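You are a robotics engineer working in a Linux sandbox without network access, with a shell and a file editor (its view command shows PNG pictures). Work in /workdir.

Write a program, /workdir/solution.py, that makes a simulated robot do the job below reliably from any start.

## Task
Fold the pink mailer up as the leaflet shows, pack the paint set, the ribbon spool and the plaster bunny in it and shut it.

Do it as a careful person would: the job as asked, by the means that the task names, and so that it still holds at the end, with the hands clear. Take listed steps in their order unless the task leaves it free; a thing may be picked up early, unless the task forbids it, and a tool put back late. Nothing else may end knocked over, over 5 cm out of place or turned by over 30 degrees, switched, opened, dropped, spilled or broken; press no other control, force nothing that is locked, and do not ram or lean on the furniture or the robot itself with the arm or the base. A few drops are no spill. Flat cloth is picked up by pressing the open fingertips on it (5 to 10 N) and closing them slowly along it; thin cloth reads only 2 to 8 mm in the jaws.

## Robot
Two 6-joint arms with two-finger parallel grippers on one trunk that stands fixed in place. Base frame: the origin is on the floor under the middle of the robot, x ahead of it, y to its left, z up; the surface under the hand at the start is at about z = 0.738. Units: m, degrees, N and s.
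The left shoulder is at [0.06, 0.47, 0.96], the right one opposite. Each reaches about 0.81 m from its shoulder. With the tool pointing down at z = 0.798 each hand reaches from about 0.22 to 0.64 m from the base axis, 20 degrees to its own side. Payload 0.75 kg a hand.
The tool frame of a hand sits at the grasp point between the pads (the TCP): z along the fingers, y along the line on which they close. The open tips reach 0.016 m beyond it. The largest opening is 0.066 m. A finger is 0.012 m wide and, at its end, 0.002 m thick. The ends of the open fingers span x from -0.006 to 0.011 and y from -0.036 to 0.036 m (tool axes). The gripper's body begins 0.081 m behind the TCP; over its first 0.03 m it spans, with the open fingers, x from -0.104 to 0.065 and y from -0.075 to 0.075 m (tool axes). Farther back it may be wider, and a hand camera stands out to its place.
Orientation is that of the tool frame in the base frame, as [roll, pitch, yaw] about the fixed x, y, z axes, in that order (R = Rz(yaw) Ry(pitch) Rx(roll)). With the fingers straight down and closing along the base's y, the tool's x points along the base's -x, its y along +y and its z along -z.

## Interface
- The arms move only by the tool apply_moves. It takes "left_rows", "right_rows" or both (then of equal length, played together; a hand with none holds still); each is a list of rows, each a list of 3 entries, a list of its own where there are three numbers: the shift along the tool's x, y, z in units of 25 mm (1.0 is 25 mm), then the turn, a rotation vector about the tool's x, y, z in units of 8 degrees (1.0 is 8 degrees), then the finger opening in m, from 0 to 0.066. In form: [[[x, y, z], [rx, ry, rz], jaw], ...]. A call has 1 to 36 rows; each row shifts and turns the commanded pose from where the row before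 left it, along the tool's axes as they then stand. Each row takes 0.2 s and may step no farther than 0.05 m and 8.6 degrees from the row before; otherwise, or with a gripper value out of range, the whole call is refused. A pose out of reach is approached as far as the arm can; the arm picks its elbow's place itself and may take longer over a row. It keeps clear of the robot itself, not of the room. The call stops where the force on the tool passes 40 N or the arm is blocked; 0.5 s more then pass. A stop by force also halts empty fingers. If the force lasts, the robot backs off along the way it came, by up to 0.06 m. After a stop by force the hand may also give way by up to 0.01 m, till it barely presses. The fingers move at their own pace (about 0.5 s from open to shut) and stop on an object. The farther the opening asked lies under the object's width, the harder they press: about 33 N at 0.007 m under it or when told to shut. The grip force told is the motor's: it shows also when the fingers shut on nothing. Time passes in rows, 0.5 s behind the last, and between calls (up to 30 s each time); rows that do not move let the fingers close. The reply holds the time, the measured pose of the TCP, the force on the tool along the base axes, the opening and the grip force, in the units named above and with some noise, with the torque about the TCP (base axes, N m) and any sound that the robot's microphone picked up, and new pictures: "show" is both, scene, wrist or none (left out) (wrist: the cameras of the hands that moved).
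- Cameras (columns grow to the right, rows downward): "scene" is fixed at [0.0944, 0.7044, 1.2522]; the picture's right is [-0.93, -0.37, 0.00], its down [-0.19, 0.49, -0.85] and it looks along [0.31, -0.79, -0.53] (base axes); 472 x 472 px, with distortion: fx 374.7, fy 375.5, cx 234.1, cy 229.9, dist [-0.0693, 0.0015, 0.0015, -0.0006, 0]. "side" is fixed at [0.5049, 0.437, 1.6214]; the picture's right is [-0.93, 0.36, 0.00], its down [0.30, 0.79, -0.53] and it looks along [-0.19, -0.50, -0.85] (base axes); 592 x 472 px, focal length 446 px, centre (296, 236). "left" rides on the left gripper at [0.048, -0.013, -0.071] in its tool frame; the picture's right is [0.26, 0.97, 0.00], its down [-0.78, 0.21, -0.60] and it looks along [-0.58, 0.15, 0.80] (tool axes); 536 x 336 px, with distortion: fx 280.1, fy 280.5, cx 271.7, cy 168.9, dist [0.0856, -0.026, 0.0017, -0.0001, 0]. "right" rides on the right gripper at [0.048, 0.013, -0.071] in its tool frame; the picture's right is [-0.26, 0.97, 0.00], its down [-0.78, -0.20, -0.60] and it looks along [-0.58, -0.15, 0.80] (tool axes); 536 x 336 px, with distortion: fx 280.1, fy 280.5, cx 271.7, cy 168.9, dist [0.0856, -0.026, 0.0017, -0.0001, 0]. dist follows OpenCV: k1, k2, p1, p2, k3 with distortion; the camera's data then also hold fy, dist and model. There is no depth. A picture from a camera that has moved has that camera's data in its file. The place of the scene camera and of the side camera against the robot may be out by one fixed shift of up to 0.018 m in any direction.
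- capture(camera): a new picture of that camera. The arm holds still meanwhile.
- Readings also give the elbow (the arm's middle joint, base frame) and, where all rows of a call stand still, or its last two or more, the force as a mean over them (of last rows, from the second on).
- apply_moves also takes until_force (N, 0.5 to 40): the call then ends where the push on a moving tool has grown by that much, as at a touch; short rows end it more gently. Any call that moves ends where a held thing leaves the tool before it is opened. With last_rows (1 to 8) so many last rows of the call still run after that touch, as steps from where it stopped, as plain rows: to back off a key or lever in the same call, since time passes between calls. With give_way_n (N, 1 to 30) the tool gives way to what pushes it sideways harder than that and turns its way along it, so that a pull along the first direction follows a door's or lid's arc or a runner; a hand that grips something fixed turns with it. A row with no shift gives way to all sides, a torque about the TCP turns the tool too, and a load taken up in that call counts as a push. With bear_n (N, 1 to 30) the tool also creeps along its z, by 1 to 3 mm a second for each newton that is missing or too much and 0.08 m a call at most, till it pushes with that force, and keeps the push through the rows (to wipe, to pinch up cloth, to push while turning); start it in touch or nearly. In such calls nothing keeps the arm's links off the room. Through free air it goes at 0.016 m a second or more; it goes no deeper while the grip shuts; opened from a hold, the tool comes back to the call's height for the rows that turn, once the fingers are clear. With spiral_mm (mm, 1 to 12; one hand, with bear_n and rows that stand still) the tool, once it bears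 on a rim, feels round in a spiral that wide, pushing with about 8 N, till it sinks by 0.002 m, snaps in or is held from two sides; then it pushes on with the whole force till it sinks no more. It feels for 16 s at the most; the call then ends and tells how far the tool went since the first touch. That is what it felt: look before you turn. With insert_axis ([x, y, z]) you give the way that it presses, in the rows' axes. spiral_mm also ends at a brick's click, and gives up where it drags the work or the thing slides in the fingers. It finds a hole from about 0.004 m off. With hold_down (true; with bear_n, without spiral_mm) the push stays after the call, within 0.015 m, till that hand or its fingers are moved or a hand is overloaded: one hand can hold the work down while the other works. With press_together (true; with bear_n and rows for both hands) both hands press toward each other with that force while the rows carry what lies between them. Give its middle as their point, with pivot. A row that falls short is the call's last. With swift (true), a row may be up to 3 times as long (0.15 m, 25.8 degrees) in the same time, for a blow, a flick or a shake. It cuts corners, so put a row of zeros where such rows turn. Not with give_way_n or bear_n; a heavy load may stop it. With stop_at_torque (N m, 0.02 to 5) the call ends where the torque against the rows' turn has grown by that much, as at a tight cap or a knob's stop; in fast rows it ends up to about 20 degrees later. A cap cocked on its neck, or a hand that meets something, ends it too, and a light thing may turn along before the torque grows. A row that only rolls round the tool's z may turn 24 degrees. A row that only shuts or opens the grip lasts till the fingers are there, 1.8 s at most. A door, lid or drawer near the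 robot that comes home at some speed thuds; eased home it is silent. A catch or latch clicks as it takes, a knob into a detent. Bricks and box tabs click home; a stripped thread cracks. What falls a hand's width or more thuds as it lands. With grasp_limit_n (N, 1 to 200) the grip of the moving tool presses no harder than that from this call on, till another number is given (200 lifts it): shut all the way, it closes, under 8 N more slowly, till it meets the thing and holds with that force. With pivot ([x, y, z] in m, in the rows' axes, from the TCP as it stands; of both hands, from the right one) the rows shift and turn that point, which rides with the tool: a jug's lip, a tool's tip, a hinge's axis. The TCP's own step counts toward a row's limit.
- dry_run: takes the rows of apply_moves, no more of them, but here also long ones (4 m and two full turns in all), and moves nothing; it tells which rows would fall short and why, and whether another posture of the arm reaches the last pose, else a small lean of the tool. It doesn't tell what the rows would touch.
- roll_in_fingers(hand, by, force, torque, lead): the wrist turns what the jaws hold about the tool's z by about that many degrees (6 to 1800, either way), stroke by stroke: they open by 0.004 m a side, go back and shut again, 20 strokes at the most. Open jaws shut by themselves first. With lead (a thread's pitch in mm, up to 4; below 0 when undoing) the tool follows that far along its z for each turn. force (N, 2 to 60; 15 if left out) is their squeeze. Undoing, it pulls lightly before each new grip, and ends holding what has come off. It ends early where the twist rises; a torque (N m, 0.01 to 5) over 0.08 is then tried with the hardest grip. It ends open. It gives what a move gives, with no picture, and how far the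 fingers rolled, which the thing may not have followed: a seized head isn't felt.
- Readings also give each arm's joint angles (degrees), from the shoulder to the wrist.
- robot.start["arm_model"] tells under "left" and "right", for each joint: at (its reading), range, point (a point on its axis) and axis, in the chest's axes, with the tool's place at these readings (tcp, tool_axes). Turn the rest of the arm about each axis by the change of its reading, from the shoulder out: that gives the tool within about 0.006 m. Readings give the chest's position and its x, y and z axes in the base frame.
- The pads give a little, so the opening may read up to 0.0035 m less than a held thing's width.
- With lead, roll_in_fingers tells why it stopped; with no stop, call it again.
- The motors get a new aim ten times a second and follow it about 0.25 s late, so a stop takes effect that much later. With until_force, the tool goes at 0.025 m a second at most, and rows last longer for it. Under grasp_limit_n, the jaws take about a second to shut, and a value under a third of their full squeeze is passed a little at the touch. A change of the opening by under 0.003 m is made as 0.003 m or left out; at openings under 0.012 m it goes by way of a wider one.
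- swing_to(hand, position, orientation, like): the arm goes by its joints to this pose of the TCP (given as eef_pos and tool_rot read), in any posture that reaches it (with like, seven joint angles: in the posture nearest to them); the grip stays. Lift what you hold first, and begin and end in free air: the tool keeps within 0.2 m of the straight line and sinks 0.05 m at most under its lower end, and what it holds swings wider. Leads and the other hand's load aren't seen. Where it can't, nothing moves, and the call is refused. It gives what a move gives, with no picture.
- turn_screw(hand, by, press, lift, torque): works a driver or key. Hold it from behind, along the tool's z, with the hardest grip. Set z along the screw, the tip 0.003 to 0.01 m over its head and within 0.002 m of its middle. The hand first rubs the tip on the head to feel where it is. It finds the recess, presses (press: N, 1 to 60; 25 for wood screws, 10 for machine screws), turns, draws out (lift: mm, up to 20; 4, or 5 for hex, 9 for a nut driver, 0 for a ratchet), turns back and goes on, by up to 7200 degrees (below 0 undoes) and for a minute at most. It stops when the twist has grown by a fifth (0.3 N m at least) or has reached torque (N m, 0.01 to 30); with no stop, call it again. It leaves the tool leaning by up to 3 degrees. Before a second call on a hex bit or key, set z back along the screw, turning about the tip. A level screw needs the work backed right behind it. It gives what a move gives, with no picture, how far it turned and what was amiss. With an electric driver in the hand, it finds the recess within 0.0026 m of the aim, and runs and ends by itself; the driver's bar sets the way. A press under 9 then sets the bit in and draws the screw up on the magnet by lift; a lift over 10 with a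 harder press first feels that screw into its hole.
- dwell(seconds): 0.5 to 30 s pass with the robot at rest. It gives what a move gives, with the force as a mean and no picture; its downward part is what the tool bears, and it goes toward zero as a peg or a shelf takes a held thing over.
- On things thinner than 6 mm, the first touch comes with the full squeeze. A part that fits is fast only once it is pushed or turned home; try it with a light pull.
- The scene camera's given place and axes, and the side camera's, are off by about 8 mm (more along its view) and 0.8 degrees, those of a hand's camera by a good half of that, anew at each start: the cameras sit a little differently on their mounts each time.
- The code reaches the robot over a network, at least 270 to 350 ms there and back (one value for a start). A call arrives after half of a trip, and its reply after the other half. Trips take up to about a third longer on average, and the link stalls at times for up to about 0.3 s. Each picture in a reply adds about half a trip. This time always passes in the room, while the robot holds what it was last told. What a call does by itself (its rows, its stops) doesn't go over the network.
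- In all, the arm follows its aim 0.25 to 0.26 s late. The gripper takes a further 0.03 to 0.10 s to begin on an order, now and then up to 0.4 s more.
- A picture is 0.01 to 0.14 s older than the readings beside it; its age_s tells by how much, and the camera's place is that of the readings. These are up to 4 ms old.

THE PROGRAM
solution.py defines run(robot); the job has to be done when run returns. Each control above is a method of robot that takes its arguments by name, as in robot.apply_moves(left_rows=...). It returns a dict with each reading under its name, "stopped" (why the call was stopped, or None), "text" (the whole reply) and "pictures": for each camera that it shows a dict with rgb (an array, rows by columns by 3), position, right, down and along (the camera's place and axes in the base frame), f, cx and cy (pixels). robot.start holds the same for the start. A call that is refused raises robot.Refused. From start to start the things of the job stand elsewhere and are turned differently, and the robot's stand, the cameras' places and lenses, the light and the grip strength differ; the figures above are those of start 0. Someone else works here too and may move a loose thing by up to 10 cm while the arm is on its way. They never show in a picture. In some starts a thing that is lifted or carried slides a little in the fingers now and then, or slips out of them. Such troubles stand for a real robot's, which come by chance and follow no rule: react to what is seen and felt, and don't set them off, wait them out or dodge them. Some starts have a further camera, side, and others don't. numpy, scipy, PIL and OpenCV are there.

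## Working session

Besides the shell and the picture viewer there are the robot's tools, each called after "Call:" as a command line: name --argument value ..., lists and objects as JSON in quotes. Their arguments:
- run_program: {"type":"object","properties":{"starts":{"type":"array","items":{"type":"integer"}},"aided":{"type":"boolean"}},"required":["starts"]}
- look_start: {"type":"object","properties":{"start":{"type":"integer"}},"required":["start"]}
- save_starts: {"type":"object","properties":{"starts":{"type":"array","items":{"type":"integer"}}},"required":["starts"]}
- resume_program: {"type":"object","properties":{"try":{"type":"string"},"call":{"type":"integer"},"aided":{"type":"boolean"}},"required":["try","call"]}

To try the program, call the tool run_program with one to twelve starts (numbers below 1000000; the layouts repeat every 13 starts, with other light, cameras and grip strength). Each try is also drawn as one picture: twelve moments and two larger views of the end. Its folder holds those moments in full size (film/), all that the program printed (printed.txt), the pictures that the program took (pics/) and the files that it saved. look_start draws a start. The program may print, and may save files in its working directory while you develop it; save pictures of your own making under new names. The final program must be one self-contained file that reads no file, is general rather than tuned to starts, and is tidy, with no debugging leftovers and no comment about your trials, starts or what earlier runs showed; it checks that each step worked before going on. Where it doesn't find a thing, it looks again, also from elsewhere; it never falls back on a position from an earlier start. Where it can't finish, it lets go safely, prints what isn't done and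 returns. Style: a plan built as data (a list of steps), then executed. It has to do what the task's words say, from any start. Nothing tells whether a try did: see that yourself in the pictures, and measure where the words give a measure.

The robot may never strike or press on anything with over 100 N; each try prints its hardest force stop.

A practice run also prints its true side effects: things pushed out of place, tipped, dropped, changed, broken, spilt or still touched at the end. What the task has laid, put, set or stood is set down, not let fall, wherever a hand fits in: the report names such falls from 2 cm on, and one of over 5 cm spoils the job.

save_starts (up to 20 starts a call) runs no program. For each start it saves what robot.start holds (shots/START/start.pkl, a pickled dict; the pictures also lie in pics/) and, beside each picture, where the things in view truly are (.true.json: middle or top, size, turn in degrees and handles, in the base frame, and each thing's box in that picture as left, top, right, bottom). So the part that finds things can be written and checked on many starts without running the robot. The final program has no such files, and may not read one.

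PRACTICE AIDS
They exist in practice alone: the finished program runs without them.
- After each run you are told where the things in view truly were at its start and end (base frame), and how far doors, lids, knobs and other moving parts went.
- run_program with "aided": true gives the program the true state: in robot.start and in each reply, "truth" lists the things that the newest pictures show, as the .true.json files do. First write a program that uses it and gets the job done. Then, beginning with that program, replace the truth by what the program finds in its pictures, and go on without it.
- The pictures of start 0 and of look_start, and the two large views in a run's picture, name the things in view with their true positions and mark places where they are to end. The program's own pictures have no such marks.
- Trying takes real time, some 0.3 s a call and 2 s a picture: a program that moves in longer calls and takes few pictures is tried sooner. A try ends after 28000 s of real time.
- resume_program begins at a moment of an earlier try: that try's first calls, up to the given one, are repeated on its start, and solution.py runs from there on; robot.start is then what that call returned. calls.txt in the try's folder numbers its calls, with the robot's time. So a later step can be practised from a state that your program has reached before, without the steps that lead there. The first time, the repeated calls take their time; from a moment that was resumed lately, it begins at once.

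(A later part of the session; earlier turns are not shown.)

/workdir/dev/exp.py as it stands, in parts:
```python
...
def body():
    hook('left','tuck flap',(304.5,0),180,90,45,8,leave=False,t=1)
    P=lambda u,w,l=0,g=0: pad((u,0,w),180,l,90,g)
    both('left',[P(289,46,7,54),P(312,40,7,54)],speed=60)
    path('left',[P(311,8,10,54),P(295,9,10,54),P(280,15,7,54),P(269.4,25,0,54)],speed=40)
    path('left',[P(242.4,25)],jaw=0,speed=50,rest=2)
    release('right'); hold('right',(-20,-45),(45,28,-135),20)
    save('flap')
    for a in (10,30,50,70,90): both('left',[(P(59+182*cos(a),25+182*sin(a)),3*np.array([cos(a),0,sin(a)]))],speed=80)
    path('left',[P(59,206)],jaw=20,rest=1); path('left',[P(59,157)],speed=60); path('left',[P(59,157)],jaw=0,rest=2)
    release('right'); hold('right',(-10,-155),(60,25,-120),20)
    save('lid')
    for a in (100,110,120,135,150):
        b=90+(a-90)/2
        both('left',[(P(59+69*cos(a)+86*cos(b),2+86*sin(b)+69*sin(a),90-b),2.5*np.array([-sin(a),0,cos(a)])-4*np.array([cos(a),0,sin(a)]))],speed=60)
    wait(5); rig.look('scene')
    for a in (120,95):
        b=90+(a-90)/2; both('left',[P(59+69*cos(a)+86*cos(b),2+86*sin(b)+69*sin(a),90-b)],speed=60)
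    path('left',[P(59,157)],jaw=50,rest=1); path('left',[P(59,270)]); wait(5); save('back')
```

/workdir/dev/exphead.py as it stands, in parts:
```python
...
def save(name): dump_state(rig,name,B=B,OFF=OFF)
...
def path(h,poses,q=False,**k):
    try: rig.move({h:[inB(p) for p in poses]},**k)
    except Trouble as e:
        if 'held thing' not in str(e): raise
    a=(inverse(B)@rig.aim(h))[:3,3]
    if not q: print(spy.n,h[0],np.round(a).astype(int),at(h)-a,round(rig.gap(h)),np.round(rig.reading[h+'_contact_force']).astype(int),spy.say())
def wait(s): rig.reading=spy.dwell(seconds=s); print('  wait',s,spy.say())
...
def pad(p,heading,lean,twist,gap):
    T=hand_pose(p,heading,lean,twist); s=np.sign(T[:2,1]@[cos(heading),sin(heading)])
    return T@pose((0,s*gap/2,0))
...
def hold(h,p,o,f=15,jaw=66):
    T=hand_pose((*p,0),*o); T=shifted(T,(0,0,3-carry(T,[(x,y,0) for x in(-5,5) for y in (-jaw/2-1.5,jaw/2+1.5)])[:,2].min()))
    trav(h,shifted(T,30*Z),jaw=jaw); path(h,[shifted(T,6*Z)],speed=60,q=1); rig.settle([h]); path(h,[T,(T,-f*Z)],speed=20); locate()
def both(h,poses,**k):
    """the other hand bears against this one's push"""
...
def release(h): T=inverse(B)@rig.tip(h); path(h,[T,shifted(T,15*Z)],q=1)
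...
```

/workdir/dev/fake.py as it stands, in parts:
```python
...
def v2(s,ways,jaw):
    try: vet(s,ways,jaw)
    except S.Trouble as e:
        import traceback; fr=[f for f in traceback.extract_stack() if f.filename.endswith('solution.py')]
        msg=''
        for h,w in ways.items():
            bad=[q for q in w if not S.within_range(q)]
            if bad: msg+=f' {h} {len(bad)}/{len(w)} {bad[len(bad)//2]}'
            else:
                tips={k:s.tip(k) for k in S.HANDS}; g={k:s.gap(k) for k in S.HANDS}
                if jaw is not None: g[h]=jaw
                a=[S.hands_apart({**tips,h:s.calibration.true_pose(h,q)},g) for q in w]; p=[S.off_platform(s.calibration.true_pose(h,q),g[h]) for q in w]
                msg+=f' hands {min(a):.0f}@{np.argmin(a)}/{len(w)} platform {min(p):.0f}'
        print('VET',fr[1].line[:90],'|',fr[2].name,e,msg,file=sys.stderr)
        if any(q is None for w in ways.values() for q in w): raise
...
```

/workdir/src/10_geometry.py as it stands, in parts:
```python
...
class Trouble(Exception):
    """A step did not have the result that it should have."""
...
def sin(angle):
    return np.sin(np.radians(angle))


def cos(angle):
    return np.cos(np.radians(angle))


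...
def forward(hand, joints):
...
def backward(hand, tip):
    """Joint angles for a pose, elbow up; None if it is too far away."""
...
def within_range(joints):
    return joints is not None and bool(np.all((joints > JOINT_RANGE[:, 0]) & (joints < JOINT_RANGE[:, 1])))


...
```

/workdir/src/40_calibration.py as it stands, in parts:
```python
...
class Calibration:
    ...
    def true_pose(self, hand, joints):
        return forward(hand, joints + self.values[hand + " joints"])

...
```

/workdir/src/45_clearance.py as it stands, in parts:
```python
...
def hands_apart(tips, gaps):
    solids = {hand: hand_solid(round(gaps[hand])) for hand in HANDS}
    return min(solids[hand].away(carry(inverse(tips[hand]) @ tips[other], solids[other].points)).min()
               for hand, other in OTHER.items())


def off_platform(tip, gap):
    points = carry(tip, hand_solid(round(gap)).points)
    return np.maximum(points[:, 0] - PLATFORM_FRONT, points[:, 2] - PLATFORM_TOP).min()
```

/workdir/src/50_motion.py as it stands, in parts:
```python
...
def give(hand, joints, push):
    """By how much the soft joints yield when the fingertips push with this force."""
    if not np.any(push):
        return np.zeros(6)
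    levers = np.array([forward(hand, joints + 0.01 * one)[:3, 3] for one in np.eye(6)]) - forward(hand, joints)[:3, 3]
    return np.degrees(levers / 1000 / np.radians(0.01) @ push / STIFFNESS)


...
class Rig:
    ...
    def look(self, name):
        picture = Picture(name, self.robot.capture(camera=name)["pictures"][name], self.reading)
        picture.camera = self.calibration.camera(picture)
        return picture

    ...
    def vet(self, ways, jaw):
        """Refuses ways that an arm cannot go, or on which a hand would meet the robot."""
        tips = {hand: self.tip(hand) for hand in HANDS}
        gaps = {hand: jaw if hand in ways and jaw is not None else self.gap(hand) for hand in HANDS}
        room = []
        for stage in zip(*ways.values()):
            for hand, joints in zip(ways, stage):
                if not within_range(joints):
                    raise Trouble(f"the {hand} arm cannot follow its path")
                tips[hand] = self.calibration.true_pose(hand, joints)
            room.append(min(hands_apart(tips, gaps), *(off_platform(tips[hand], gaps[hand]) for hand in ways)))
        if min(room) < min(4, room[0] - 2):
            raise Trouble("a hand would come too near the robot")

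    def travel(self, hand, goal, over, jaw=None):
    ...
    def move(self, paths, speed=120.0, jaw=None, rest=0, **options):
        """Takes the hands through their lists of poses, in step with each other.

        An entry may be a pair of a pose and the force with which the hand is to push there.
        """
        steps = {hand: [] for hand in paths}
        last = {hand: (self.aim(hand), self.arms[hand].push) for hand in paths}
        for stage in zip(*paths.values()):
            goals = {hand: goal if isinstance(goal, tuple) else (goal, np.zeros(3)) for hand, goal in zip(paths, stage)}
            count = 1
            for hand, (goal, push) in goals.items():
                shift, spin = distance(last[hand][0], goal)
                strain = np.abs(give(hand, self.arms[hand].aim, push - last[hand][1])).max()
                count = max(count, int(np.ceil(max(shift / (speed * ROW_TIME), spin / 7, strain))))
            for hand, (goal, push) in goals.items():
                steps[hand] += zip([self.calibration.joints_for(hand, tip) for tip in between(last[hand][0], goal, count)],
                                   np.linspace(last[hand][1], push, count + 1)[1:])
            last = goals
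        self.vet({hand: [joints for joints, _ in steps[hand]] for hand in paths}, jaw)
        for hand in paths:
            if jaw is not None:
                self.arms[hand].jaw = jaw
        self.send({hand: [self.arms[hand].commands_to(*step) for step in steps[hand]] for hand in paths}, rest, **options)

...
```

```bash
cd /workdir
python3 - <<'E'
import pickle,numpy as np,solution as S
np.set_printoptions(precision=1,suppress=True,linewidth=200)
L=pickle.load(open('runs/020_start9/log.pkl','rb'))
for l in L[-4:]:
    a=l['arms']['right']; print(l['n'],a[0],S.backward('right',a[2]),a[2][:3,3],l['rep']['right_joint angles'],l['rep']['right_elbow'],l['rep']['left_elbow'])
E
tail -3 runs/020_start9/calls.txt | cut -c1-600
```

```text
68 [67.7 42.3 88.9  0.5 19.5 -2.4] [67.9 41.7 88.4  0.8 19.2 -2.8] [277.7  68.9 763.7] [67.8, 42.4, 0.0, 89.0, 0.6, 19.8, -2.7] [0.1528, -0.242, 1.1422] [0.279, 0.3372, 1.1269]
69 [67.7 42.3 88.9  0.5 19.5 -2.4] [67.9 41.7 88.3  0.9 19.  -2.7] [278.1  70.  764.8] [67.8, 42.4, 0.0, 88.9, 1.5, 19.6, -3.2] [0.153, -0.242, 1.1409] [0.279, 0.3372, 1.1269]
70 [67.7 42.3 88.9  0.5 19.5 -2.4] [67.9 41.7 88.4  0.2 19.  -2.2] [278.8  69.7 765. ] [67.8, 42.4, 0.0, 88.9, -0.4, 19.5, -2.0] [0.153, -0.242, 1.1409] [0.279, 0.3372, 1.1269]
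71 [67.7 43.1 88.9  0.6 18.8 -2.5] [67.9 44.9 89.9  0.6 21.5 -2.4] [266.4  40.4 719.7] [67.9, 43.1, 0.0, 88.5, 0.1, 19.5, -2.1] [0.154, -0.2401, 1.1379] [0.2791, 0.3361, 1.1269]
69 141.8 s apply_moves
70 143.1 s apply_moves
71 145.2 s apply_moves
```

View /workdir/runs/020_start9/film.png

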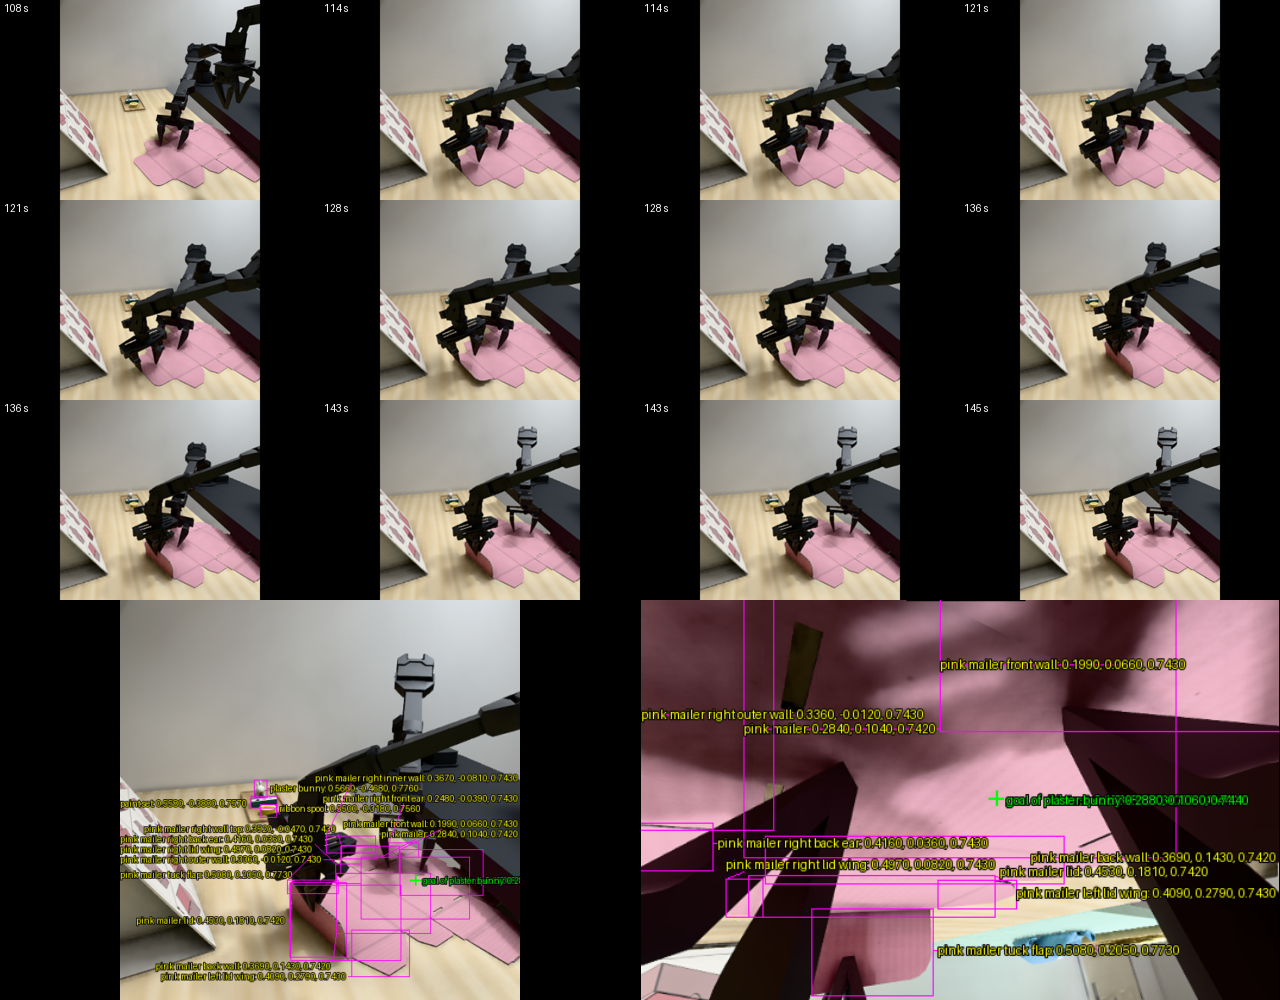

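```bash
cd /workdir && python3 - <<'E'
import pickle,numpy as np,solution as S
L=pickle.load(open('runs/020_start9/log.pkl','rb'))
print(S.off_platform(L[-1]['arms']['right'][2],66))
s=open('src/50_motion.py').read()
a=s.index("        room = []\n"); b=s.index("        if min(room)")
s=s[:a]+'''        room = []
        for stage in zip(*ways.values()):
            platform = []
            for hand, (joints, push) in zip(ways, stage):
                if not within_range(joints):
                    raise Trouble(f"the {hand} arm cannot follow its path")
                tips[hand] = self.calibration.true_pose(hand, joints)
                platform.append(off_platform(forward(hand, joints + give(hand, joints, push)), gaps[hand]))
            room.append(min(hands_apart(tips, gaps), *platform))
'''+s[b:]
s=s.replace("self.vet({hand: [joints for joints, _ in steps[hand]] for hand in paths}, jaw)","self.vet(steps, jaw)")
open('src/50_motion.py','w').write(s)
s=open('dev/fake.py').read()
s=s.replace("            bad=[q","            ww=w; w=[q for q,_ in w]\n            bad=[q").replace("p=[S.off_platform(s.calibration.true_pose(h,q),g[h]) for q in w]","p=[S.off_platform(S.forward(h,q+S.give(h,q,f)),g[h]) for q,f in ww]")
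open('dev/fake.py','w').write(s)
s=open('dev/exp.py').read()
s=s.replace("path('left',[P(311,8,10,54),P(295,9,10,54),P(280,15,7,54),P(269.4,25,0,54)],speed=40)","path('left',[P(309,4,7,54)],speed=60,q=1); both('left',[(P(242.4+62*cos(a),62*sin(a)-18,7*(64-a)/44,54),-2*X) for a in (20,35,50,64)],speed=40)")
s=s.replace("P(242.4,25)","P(242.4,42)").replace("25+182*sin","42+182*sin").replace("P(59,206)","P(59,222)").replace("(-20,-45),(45,28,-135)","(5,-50),(55,26,-125)")
open('dev/exp.py','w').write(s)
E
./mk
```

```text
-2.0687161269772787
calls 38 ok
```

Call:
resume_program --try "018_start9" --call 52 --aided true

```text
start 9: the program ran to its end; ended at 193 s after 44 calls; force stops 0; side effects: kit box right inner is still touched; picture: runs/021_start9/film.png
truly, at the start (base frame, m): pink mailer middle [0.335, -0.019, 0.742], turned -77.0 degrees; paint set middle [0.558, -0.388, 0.757], turned -171.0 degrees; pink mailer inside top [0.339, -0.018, 0.744], turned -77.0 degrees; ribbon spool middle [0.55, -0.318, 0.756], turned -174.0 degrees; plaster bunny middle [0.566, -0.468, 0.776], turned -84.0 degrees; pink mailer back wall middle [0.426, 0.001, 0.742], turned to -0.0 degrees (shut 90.0, open 0.0); pink mailer left outer wall middle [0.307, 0.106, 0.742], turned to -0.0 degrees (shut 90.0, open 0.0); pink mailer left back ear middle [0.4, 0.114, 0.742], turned to 0.0 degrees (shut 90.0, open 0.0); pink mailer front wall middle [0.244, -0.04, 0.742], turned to 0.0 degrees (shut 90.0, open 0.0); pink mailer left wall top middle [0.299, 0.143, 0.742], turned to 0.0 degrees (shut 90.0, open 0.0); pink mailer left front ear middle [0.22, 0.074, 0.742], turned to -0.0 degrees (shut 90.0, open 0.0); pink mailer right outer wall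 middle [0.363, -0.144, 0.742], turned to -0.0 degrees (shut 90.0, open 0.0); pink mailer right back ear middle [0.45, -0.113, 0.742], turned to 0.0 degrees (shut 90.0, open 0.0); pink mailer lid middle [0.516, 0.021, 0.742], turned to -0.0 degrees (shut 90.0, open 0.0); pink mailer left inner wall middle [0.291, 0.179, 0.742], turned to 0.0 degrees (shut 90.0, open 0.0); pink mailer right front ear middle [0.27, -0.153, 0.742], turned to -0.0 degrees (shut 90.0, open 0.0)
truly, at the end (base frame, m): pink mailer middle [0.276, 0.103, 0.743], turned -64.0 degrees; paint set middle [0.558, -0.388, 0.757], turned -171.0 degrees; pink mailer inside top [0.279, 0.105, 0.744], turned -64.0 degrees; ribbon spool middle [0.55, -0.318, 0.756], turned -174.0 degrees; plaster bunny middle [0.566, -0.468, 0.776], turned -84.0 degrees; pink mailer right wall top middle [0.349, -0.046, 0.742], turned to -0.0 degrees (shut 90.0, open 0.0); pink mailer right outer wall middle [0.332, -0.012, 0.743], turned to -0.2 degrees (shut 90.0, open 0.0); pink mailer right inner wall middle [0.365, -0.079, 0.742], turned to 0.2 degrees (shut 90.0, open 0.0); pink mailer right front ear middle [0.244, -0.042, 0.743], turned to 0.0 degrees (shut 90.0, open 0.0); pink mailer right back ear middle [0.407, 0.038, 0.756], turned to 0.0 degrees (shut 90.0, open 0.0); pink mailer tuck flap middle [0.364, 0.147, 0.914], turned to -6.8 degrees (shut 90.0, open 0.0); pink mailer right lid wing middle [0.423, 0.056, 0.828], turned to 0.1 degrees (shut 90.0, open 0.0); pink mailer front wall middle [0.192, 0.062, 0.743], turned to 0.1 degrees (shut 90.0, open 0.0); pink mailer back wall middle [0.357, 0.143, 0.757], turned to 24.2 degrees (shut 90.0, open 0.0); pink mailer lid middle [0.376, 0.152, 0.827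], turned to 76.5 degrees (shut 90.0, open 0.0); pink mailer left lid wing middle [0.328, 0.249, 0.827], turned to 0.0 degrees (shut 90.0, open 0.0)
truly, parts that move: pink mailer back wall turns from 90 (shut) to 0 (open) degrees: -0 at the start, -0 to 83.7 on the way, 24.2 at the end; pink mailer left outer wall turns from 90 (shut) to 0 (open) degrees: -0 at the start, -0 to -0 on the way, 0 at the end; pink mailer left back ear turns from 90 (shut) to 0 (open) degrees: 0 at the start, 0 to 0 on the way, 0 at the end; pink mailer front wall turns from 90 (shut) to 0 (open) degrees: 0 at the start, 0 to 0.1 on the way, 0.1 at the end; pink mailer left wall top turns from 90 (shut) to 0 (open) degrees: 0 at the start, 0 to 0 on the way, 0 at the end; pink mailer left front ear turns from 90 (shut) to 0 (open) degrees: -0 at the start, -0 to -0 on the way, -0 at the end; pink mailer right outer wall turns from 90 (shut) to 0 (open) degrees: -0 at the start, -3 to -0 on the way, -0.2 at the end; pink mailer right back ear turns from 90 (shut) to 0 (open) degrees: 0 at the start, 0 to 0.1 on the way, 0 at the end
```

```bash
cd /workdir && ./out
```

```text
/workdir/runs/021_start9/
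  hook 3 [0.5 0.1 0.1] [275.7  -0.8   3.6] [-6.9 -0.6 -2.8]
61 l [260   0  48] [-2.5 -1.1  0.3] 56 [-5.4 -0.4 -5.5] box [283, 104, 743] 25 t0 TF=45
62 l [285   0  43] [-0.9  1.9 -1.3] 54 [-0.5  0.5  3.1] box [283, 104, 743] 25 t0 TF=20
64 l [243   0  38] [-5.  -4.6 -0.9] 55 [-0.7 -0.1 -1.3] box [283, 104, 743] 25 t0 TF=66
65 l [242   0  42] [-2.2 -5.  -0.6] 2 [10 -6 -1] box [283, 104, 743] 25 t0 TF=90
69 r [  5 -50   5] [0.5 0.1 0.3] 66 [ 2  3 18] box [281, 104, 742] 25 t0 TF=88
== state flap at call 69
70 l [238   0  74] [ 0.1 -5.5 -0.7] 2 [2.2 1.7 0.7] box [280, 103, 742] 25 t0 BW=6 L=6 TF=76
71 l [217   0 133] [-0.2 -4.4 -2.5] 2 [1.3 2.4 4.2] box [279, 103, 742] 26 t0 BW=23 L=10 TF=56
72 l [176   0 181] [ 0.2 -3.5 -2.9] 2 [0.8 2.3 5.3] box [278, 103, 742] 26 t0 BW=43 L=9 TF=37
73 l [121   0 213] [ 0.1 -5.2 -1.2] 2 [0.1 2.9 4.2] box [278, 103, 742] 26 t0 BW=64 L=7 TF=20
74 l [ 59   0 224] [ 1.2 -6.4  1. ] 2 [-0.4  2.5  1.1] box [277, 103, 742] 27 t0 BW=84 L=6 TF=2
75 l [ 59   0 222] [-0.3 -1.9  3. ] 20 [1 0 2] box [277, 103, 742] 27 t0 BW=75 L=6 TF=37
76 l [ 59   0 157] [ 3.5 -2.2  6.4] 22 [ 3 -1  6] box [277, 103, 742] 27 t0 BW=24 L=71 TF=56
77 l [ 59   0 157] [ 2.5 -2.   3.8] 2 [ 3 -2  5] box [277, 103, 742] 27 t0 BW=8 L=112 TF=-27
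84 r [ -10 -155    5] [0.4 0.2 0.1] 66 [ 0  1 18] box [276, 103, 743] 26 t0 BW=8 L=112 TF=-28
== state lid at call 84
85 l [ 40   0 156] [-7.6 -4.1  2.6] 2 [-0.4  1.4 -5.5] box [276, 103, 743] 26 t0 BW=23 L=113 TF=-40
86 l [ 20   0 152] [-5.2 -3.7  2. ] 2 [-0.3  2.  -3.9] box [276, 103, 743] 26 t0 BW=29 L=114 ROW=-2 RWT=1 TF=-42
87 l [  2   0 145] [-1.1 -3.9  1.2] 2 [-0.3  2.3 -4.1] box [276, 103, 743] 26 t0 BW=33 L=116 ROW=-2 RWT=1 TF=-43
88 l [-23   0 130] [ 4.6 -4.1  0.6] 2 [-0.4  3.1 -2.2] box [276, 103, 743] 26 t0 BW=38 L=121 ROW=-2 RWT=1 TF=-45
89 l [-44   0 111] [11.1 -4.4  1.2] 2 [-0.5  4.5 -3.3] box [276, 103, 743] 26 t1 BW=42 L=127 ROW=-2 RWT=1 TF=-46
  wait 5 box [276, 103, 743] 26 t1 BW=42 L=127 ROW=-2 RWT=1 TF=-46
92 l [  2   0 145] [ 1.8 -2.9  3.4] 2 [-0.6  2.4 -0.8] box [276, 103, 744] 26 t1 BW=31 L=116 ROW=-3 RWT=2 TF=-41
93 l [ 49   0 157] [-0.  -2.6  2.8] 2 [-0.5  2.7  0.3] box [276, 103, 744] 26 t1 BW=14 L=114 ROW=-2 RWT=2 TF=-35
94 l [ 59   0 157] [ 0.1  1.4 -0.5] 50 [-6  6  0] box [276, 103, 743] 26 t0 BW=22 L=85 TF=-7
95 l [ 59   0 270] [ 0.5  1.7 -0.8] 50 [ 0  0 -4] box [276, 103, 743] 26 t0 BW=24 L=76 TF=-7
  wait 5 box [276, 103, 743] 26 t0 BW=24 L=76 TF=-7
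== state back at call 96
```

```bash
cd /workdir
cp dev/exp.py dev/exp_back.py; cat > dev/exp.py <<'E'
STATE='021_start9/state_flap.pkl'
def body():
    P=lambda u,w,l=0,g=0: pad((u,0,w),180,l,90,g)
    def Q(a,b,r): return P(59+183*cos(a)+r*cos(b),1.5+183*sin(a)+r*sin(b),90-b)
    both('left',[(Q(a,b,41),2.5*np.array([cos(a),0,sin(a)])) for a,b in ((10,90),(30,85),(50,75),(70,65),(90,60))],speed=80); wait(3)
    both('left',[Q(75,60,41),Q(60,60,41)],speed=80)
    path('left',[Q(60,60,41)],jaw=30,rest=1); path('left',[Q(60,60,-28)],speed=60); path('left',[Q(60,60,-28)],jaw=0,rest=2)
    path('left',[Q(75,75,-28),Q(85,85,-28)],speed=60)
    release('right'); hold('right',(-10,-155),(60,25,-120),20)
    save('lid')
    for a in (100,120,135,150):
        b=90+(a-90)/2
        both('left',[(P(59+69*cos(a)+86*cos(b),2+86*sin(b)+69*sin(a),90-b),2.5*np.array([-sin(a),0,cos(a)])-4*np.array([cos(a),0,sin(a)]))],speed=60)
    wait(5); rig.look('scene')
    for a in (120,95):
        b=90+(a-90)/2; both('left',[P(59+69*cos(a)+86*cos(b),2+86*sin(b)+69*sin(a),90-b)],speed=60)
    path('left',[P(59,157)],jaw=50,rest=1); path('left',[P(59,270)]); wait(5); save('back')
E
./mk
```

```text
calls 21 ok
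```

Call:
resume_program --try "021_start9" --call 69 --aided true

```text
start 9: the program ran to its end; ended at 197 s after 24 calls; force stops 0; side effects: kit box right side is still touched; kit box right inner is still touched; kit box right dust is still touched; picture: runs/022_start9/film.png
truly, at the start (base frame, m): pink mailer middle [0.335, -0.019, 0.742], turned -77.0 degrees; paint set middle [0.558, -0.388, 0.757], turned -171.0 degrees; pink mailer inside top [0.339, -0.018, 0.744], turned -77.0 degrees; ribbon spool middle [0.55, -0.318, 0.756], turned -174.0 degrees; plaster bunny middle [0.566, -0.468, 0.776], turned -84.0 degrees; pink mailer back wall middle [0.426, 0.001, 0.742], turned to -0.0 degrees (shut 90.0, open 0.0); pink mailer left outer wall middle [0.307, 0.106, 0.742], turned to -0.0 degrees (shut 90.0, open 0.0); pink mailer left back ear middle [0.4, 0.114, 0.742], turned to 0.0 degrees (shut 90.0, open 0.0); pink mailer front wall middle [0.244, -0.04, 0.742], turned to 0.0 degrees (shut 90.0, open 0.0); pink mailer left wall top middle [0.299, 0.143, 0.742], turned to 0.0 degrees (shut 90.0, open 0.0); pink mailer left front ear middle [0.22, 0.074, 0.742], turned to -0.0 degrees (shut 90.0, open 0.0); pink mailer right outer wall middle [0.363, -0.144, 0.742], turned to -0.0 degrees (shut 90.0, open 0.0); pink mailer right back ear middle [0.45, -0.113, 0.742], turned to 0.0 degrees (shut 90.0, open 0.0); pink mailer lid middle [0.516, 0.021, 0.742], turned to -0.0 degrees (shut 90.0, open 0.0); pink mailer left inner wall middle [0.291, 0.179, 0.742], turned to 0.0 degrees (shut 90.0, open 0.0); pink mailer right front ear middle [0.27, -0.153, 0.742], turned to -0.0 degrees (shut 90.0, open 0.0)
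truly, at the end (base frame, m): pink mailer middle [0.272, 0.105, 0.743], turned -64.0 degrees; paint set middle [0.558, -0.388, 0.757], turned -171.0 degrees; pink mailer inside top [0.276, 0.107, 0.745], turned -64.0 degrees; ribbon spool middle [0.55, -0.318, 0.756], turned -174.0 degrees; plaster bunny middle [0.566, -0.468, 0.776], turned -84.0 degrees; pink mailer right wall top middle [0.344, -0.044, 0.742], turned to 1.3 degrees (shut 90.0, open 0.0); pink mailer right outer wall middle [0.327, -0.01, 0.743], turned to -2.0 degrees (shut 90.0, open 0.0); pink mailer right inner wall middle [0.36, -0.078, 0.742], turned to 0.2 degrees (shut 90.0, open 0.0); pink mailer tuck flap middle [0.313, 0.127, 0.957], turned to -5.4 degrees (shut 90.0, open 0.0); pink mailer right back ear middle [0.373, 0.025, 0.778], turned to -1.3 degrees (shut 90.0, open 0.0); pink mailer right front ear middle [0.239, -0.039, 0.745], turned to 0.0 degrees (shut 90.0, open 0.0); pink mailer right lid wing middle [0.337, 0.032, 0.869], turned to 58.9 degrees (shut 90.0, open 0.0); pink mailer lid middle [0.316, 0.128, 0.869], turned to -1.4 degrees (shut 90.0, open 0.0); pink mailer back wall middle [0.323, 0.13, 0.778], turned to 95.2 degrees (shut 90.0, open 0.0); pink mailer front wall middle [0.188, 0.065, 0.744], turned to 0.3 degrees (shut 90.0, open 0.0); pink mailer left lid wing middle [0.27, 0.225, 0.869], turned to 0.0 degrees (shut 90.0, open 0.0)
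truly, parts that move: pink mailer back wall turns from 90 (shut) to 0 (open) degrees: -0 at the start, -0 to 135.9 on the way, 95.2 at the end; pink mailer left outer wall turns from 90 (shut) to 0 (open) degrees: -0 at the start, -0 to -0 on the way, 0 at the end; pink mailer left back ear turns from 90 (shut) to 0 (open) degrees: 0 at the start, 0 to 0 on the way, 0 at the end; pink mailer front wall turns from 90 (shut) to 0 (open) degrees: 0 at the start, 0 to 0.3 on the way, 0.3 at the end; pink mailer left wall top turns from 90 (shut) to 0 (open) degrees: 0 at the start, 0 to 0 on the way, 0 at the end; pink mailer left front ear turns from 90 (shut) to 0 (open) degrees: -0 at the start, -0 to -0 on the way, -0 at the end; pink mailer right outer wall turns from 90 (shut) to 0 (open) degrees: -0 at the start, -2.2 to -0 on the way, -2 at the end; pink mailer right back ear turns from 90 (shut) to 0 (open) degrees: 0 at the start, -2.1 to 0.1 on the way, -1.3 at the end
```

```bash
cd /workdir && ./out
```

```text
/workdir/runs/022_start9/
70 l [ 80   0 220] [ 1.5 -5.3  0.2] 2 [-0.5  2.4  2.5] box [278, 103, 742] 27 t0 BW=83 L=6 TF=-27
  wait 3 box [277, 103, 742] 27 t0 BW=84 L=6 TF=-27
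72 l [171   0 195] [-1.6 -1.4 -2.4] 2 [-0.9  2.2  3.1] box [277, 103, 742] 27 t0 BW=57 L=3
73 l [171   0 195] [-1.  -1.4 -2.7] 30 [ 0 -1  1] box [277, 103, 742] 27 t0 BW=54 L=3
74 l [137   0 136] [ 1.  -1.6 -0.2] 30 [13 -7 -1] box [277, 103, 742] 27 t0 BW=52 L=2
75 l [136   0 136] [ 0.7 -1.8 -0.3] 2 [11 -6  0] box [277, 103, 742] 27 t0 BW=57 L=3
76 l [ 73   0 156] [ 0.4 -4.2  2.1] 2 [ 10 -12  -2] box [277, 103, 742] 27 t0 BW=80 L=5
82 r [ -10 -155    5] [ 0.3 -0.5  0. ] 66 [ 2  3 20] box [273, 104, 743] 26 t0 BW=78 L=6
== state lid at call 82
83 l [ 40   0 156] [-4.1 -6.1  3.7] 2 [-1.1  2.7 -6.6] box [272, 104, 743] 26 t1 BW=97 RLW=-2 ROW=-2 RWT=2
84 l [  2   0 145] [ 3.4 -7.6  6.7] 2 [-1.1  2.2 -9.7] box [272, 104, 743] 26 t0 BW=109 RLW=-34
85 l [-23   0 130] [ 1.2 -8.1  8.9] 3 [  0.5   3.2 -10. ] box [272, 104, 743] 26 t0 BW=122 L=-5 RLW=-53
86 l [-44   0 111] [-3.5 -8.4  9.8] 3 [  2.9   3.6 -11.4] box [272, 104, 743] 26 t0 BW=136 L=-9 RBE=-1 RLW=-28 TF=-4
  wait 5 box [272, 104, 743] 26 t0 BW=136 L=-9 RBE=-2 RLW=-28 TF=-4
89 l [  2   0 145] [ 0.1 -5.9  5.5] 2 [-0.3  3.3 -3.2] box [272, 105, 743] 26 t0 BW=113 L=-4 RBE=-1 RLW=18 ROW=-1 TF=-5
90 l [ 49   0 157] [-4.3 -4.9  3.4] 2 [ 0.6  1.9 -2.1] box [272, 105, 743] 26 t1 BW=96 L=-2 RBE=-1 RLW=59 ROW=-2 RWT=1 TF=-5
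91 l [ 59   0 157] [-1.9 -0.7  1.7] 50 [-6  5  1] box [272, 105, 743] 26 t1 BW=95 L=-2 RBE=-1 RLW=59 ROW=-2 RWT=1 TF=-11
92 l [ 59   0 270] [-1.   0.6 -0.6] 50 [ 0 -1 -4] box [272, 105, 743] 26 t1 BW=95 L=-1 RBE=-1 RLW=59 ROW=-2 RWT=1 TF=-5
  wait 5 box [272, 105, 743] 26 t1 BW=95 L=-1 RBE=-1 RLW=59 ROW=-2 RWT=1 TF=-5
== state back at call 93
```

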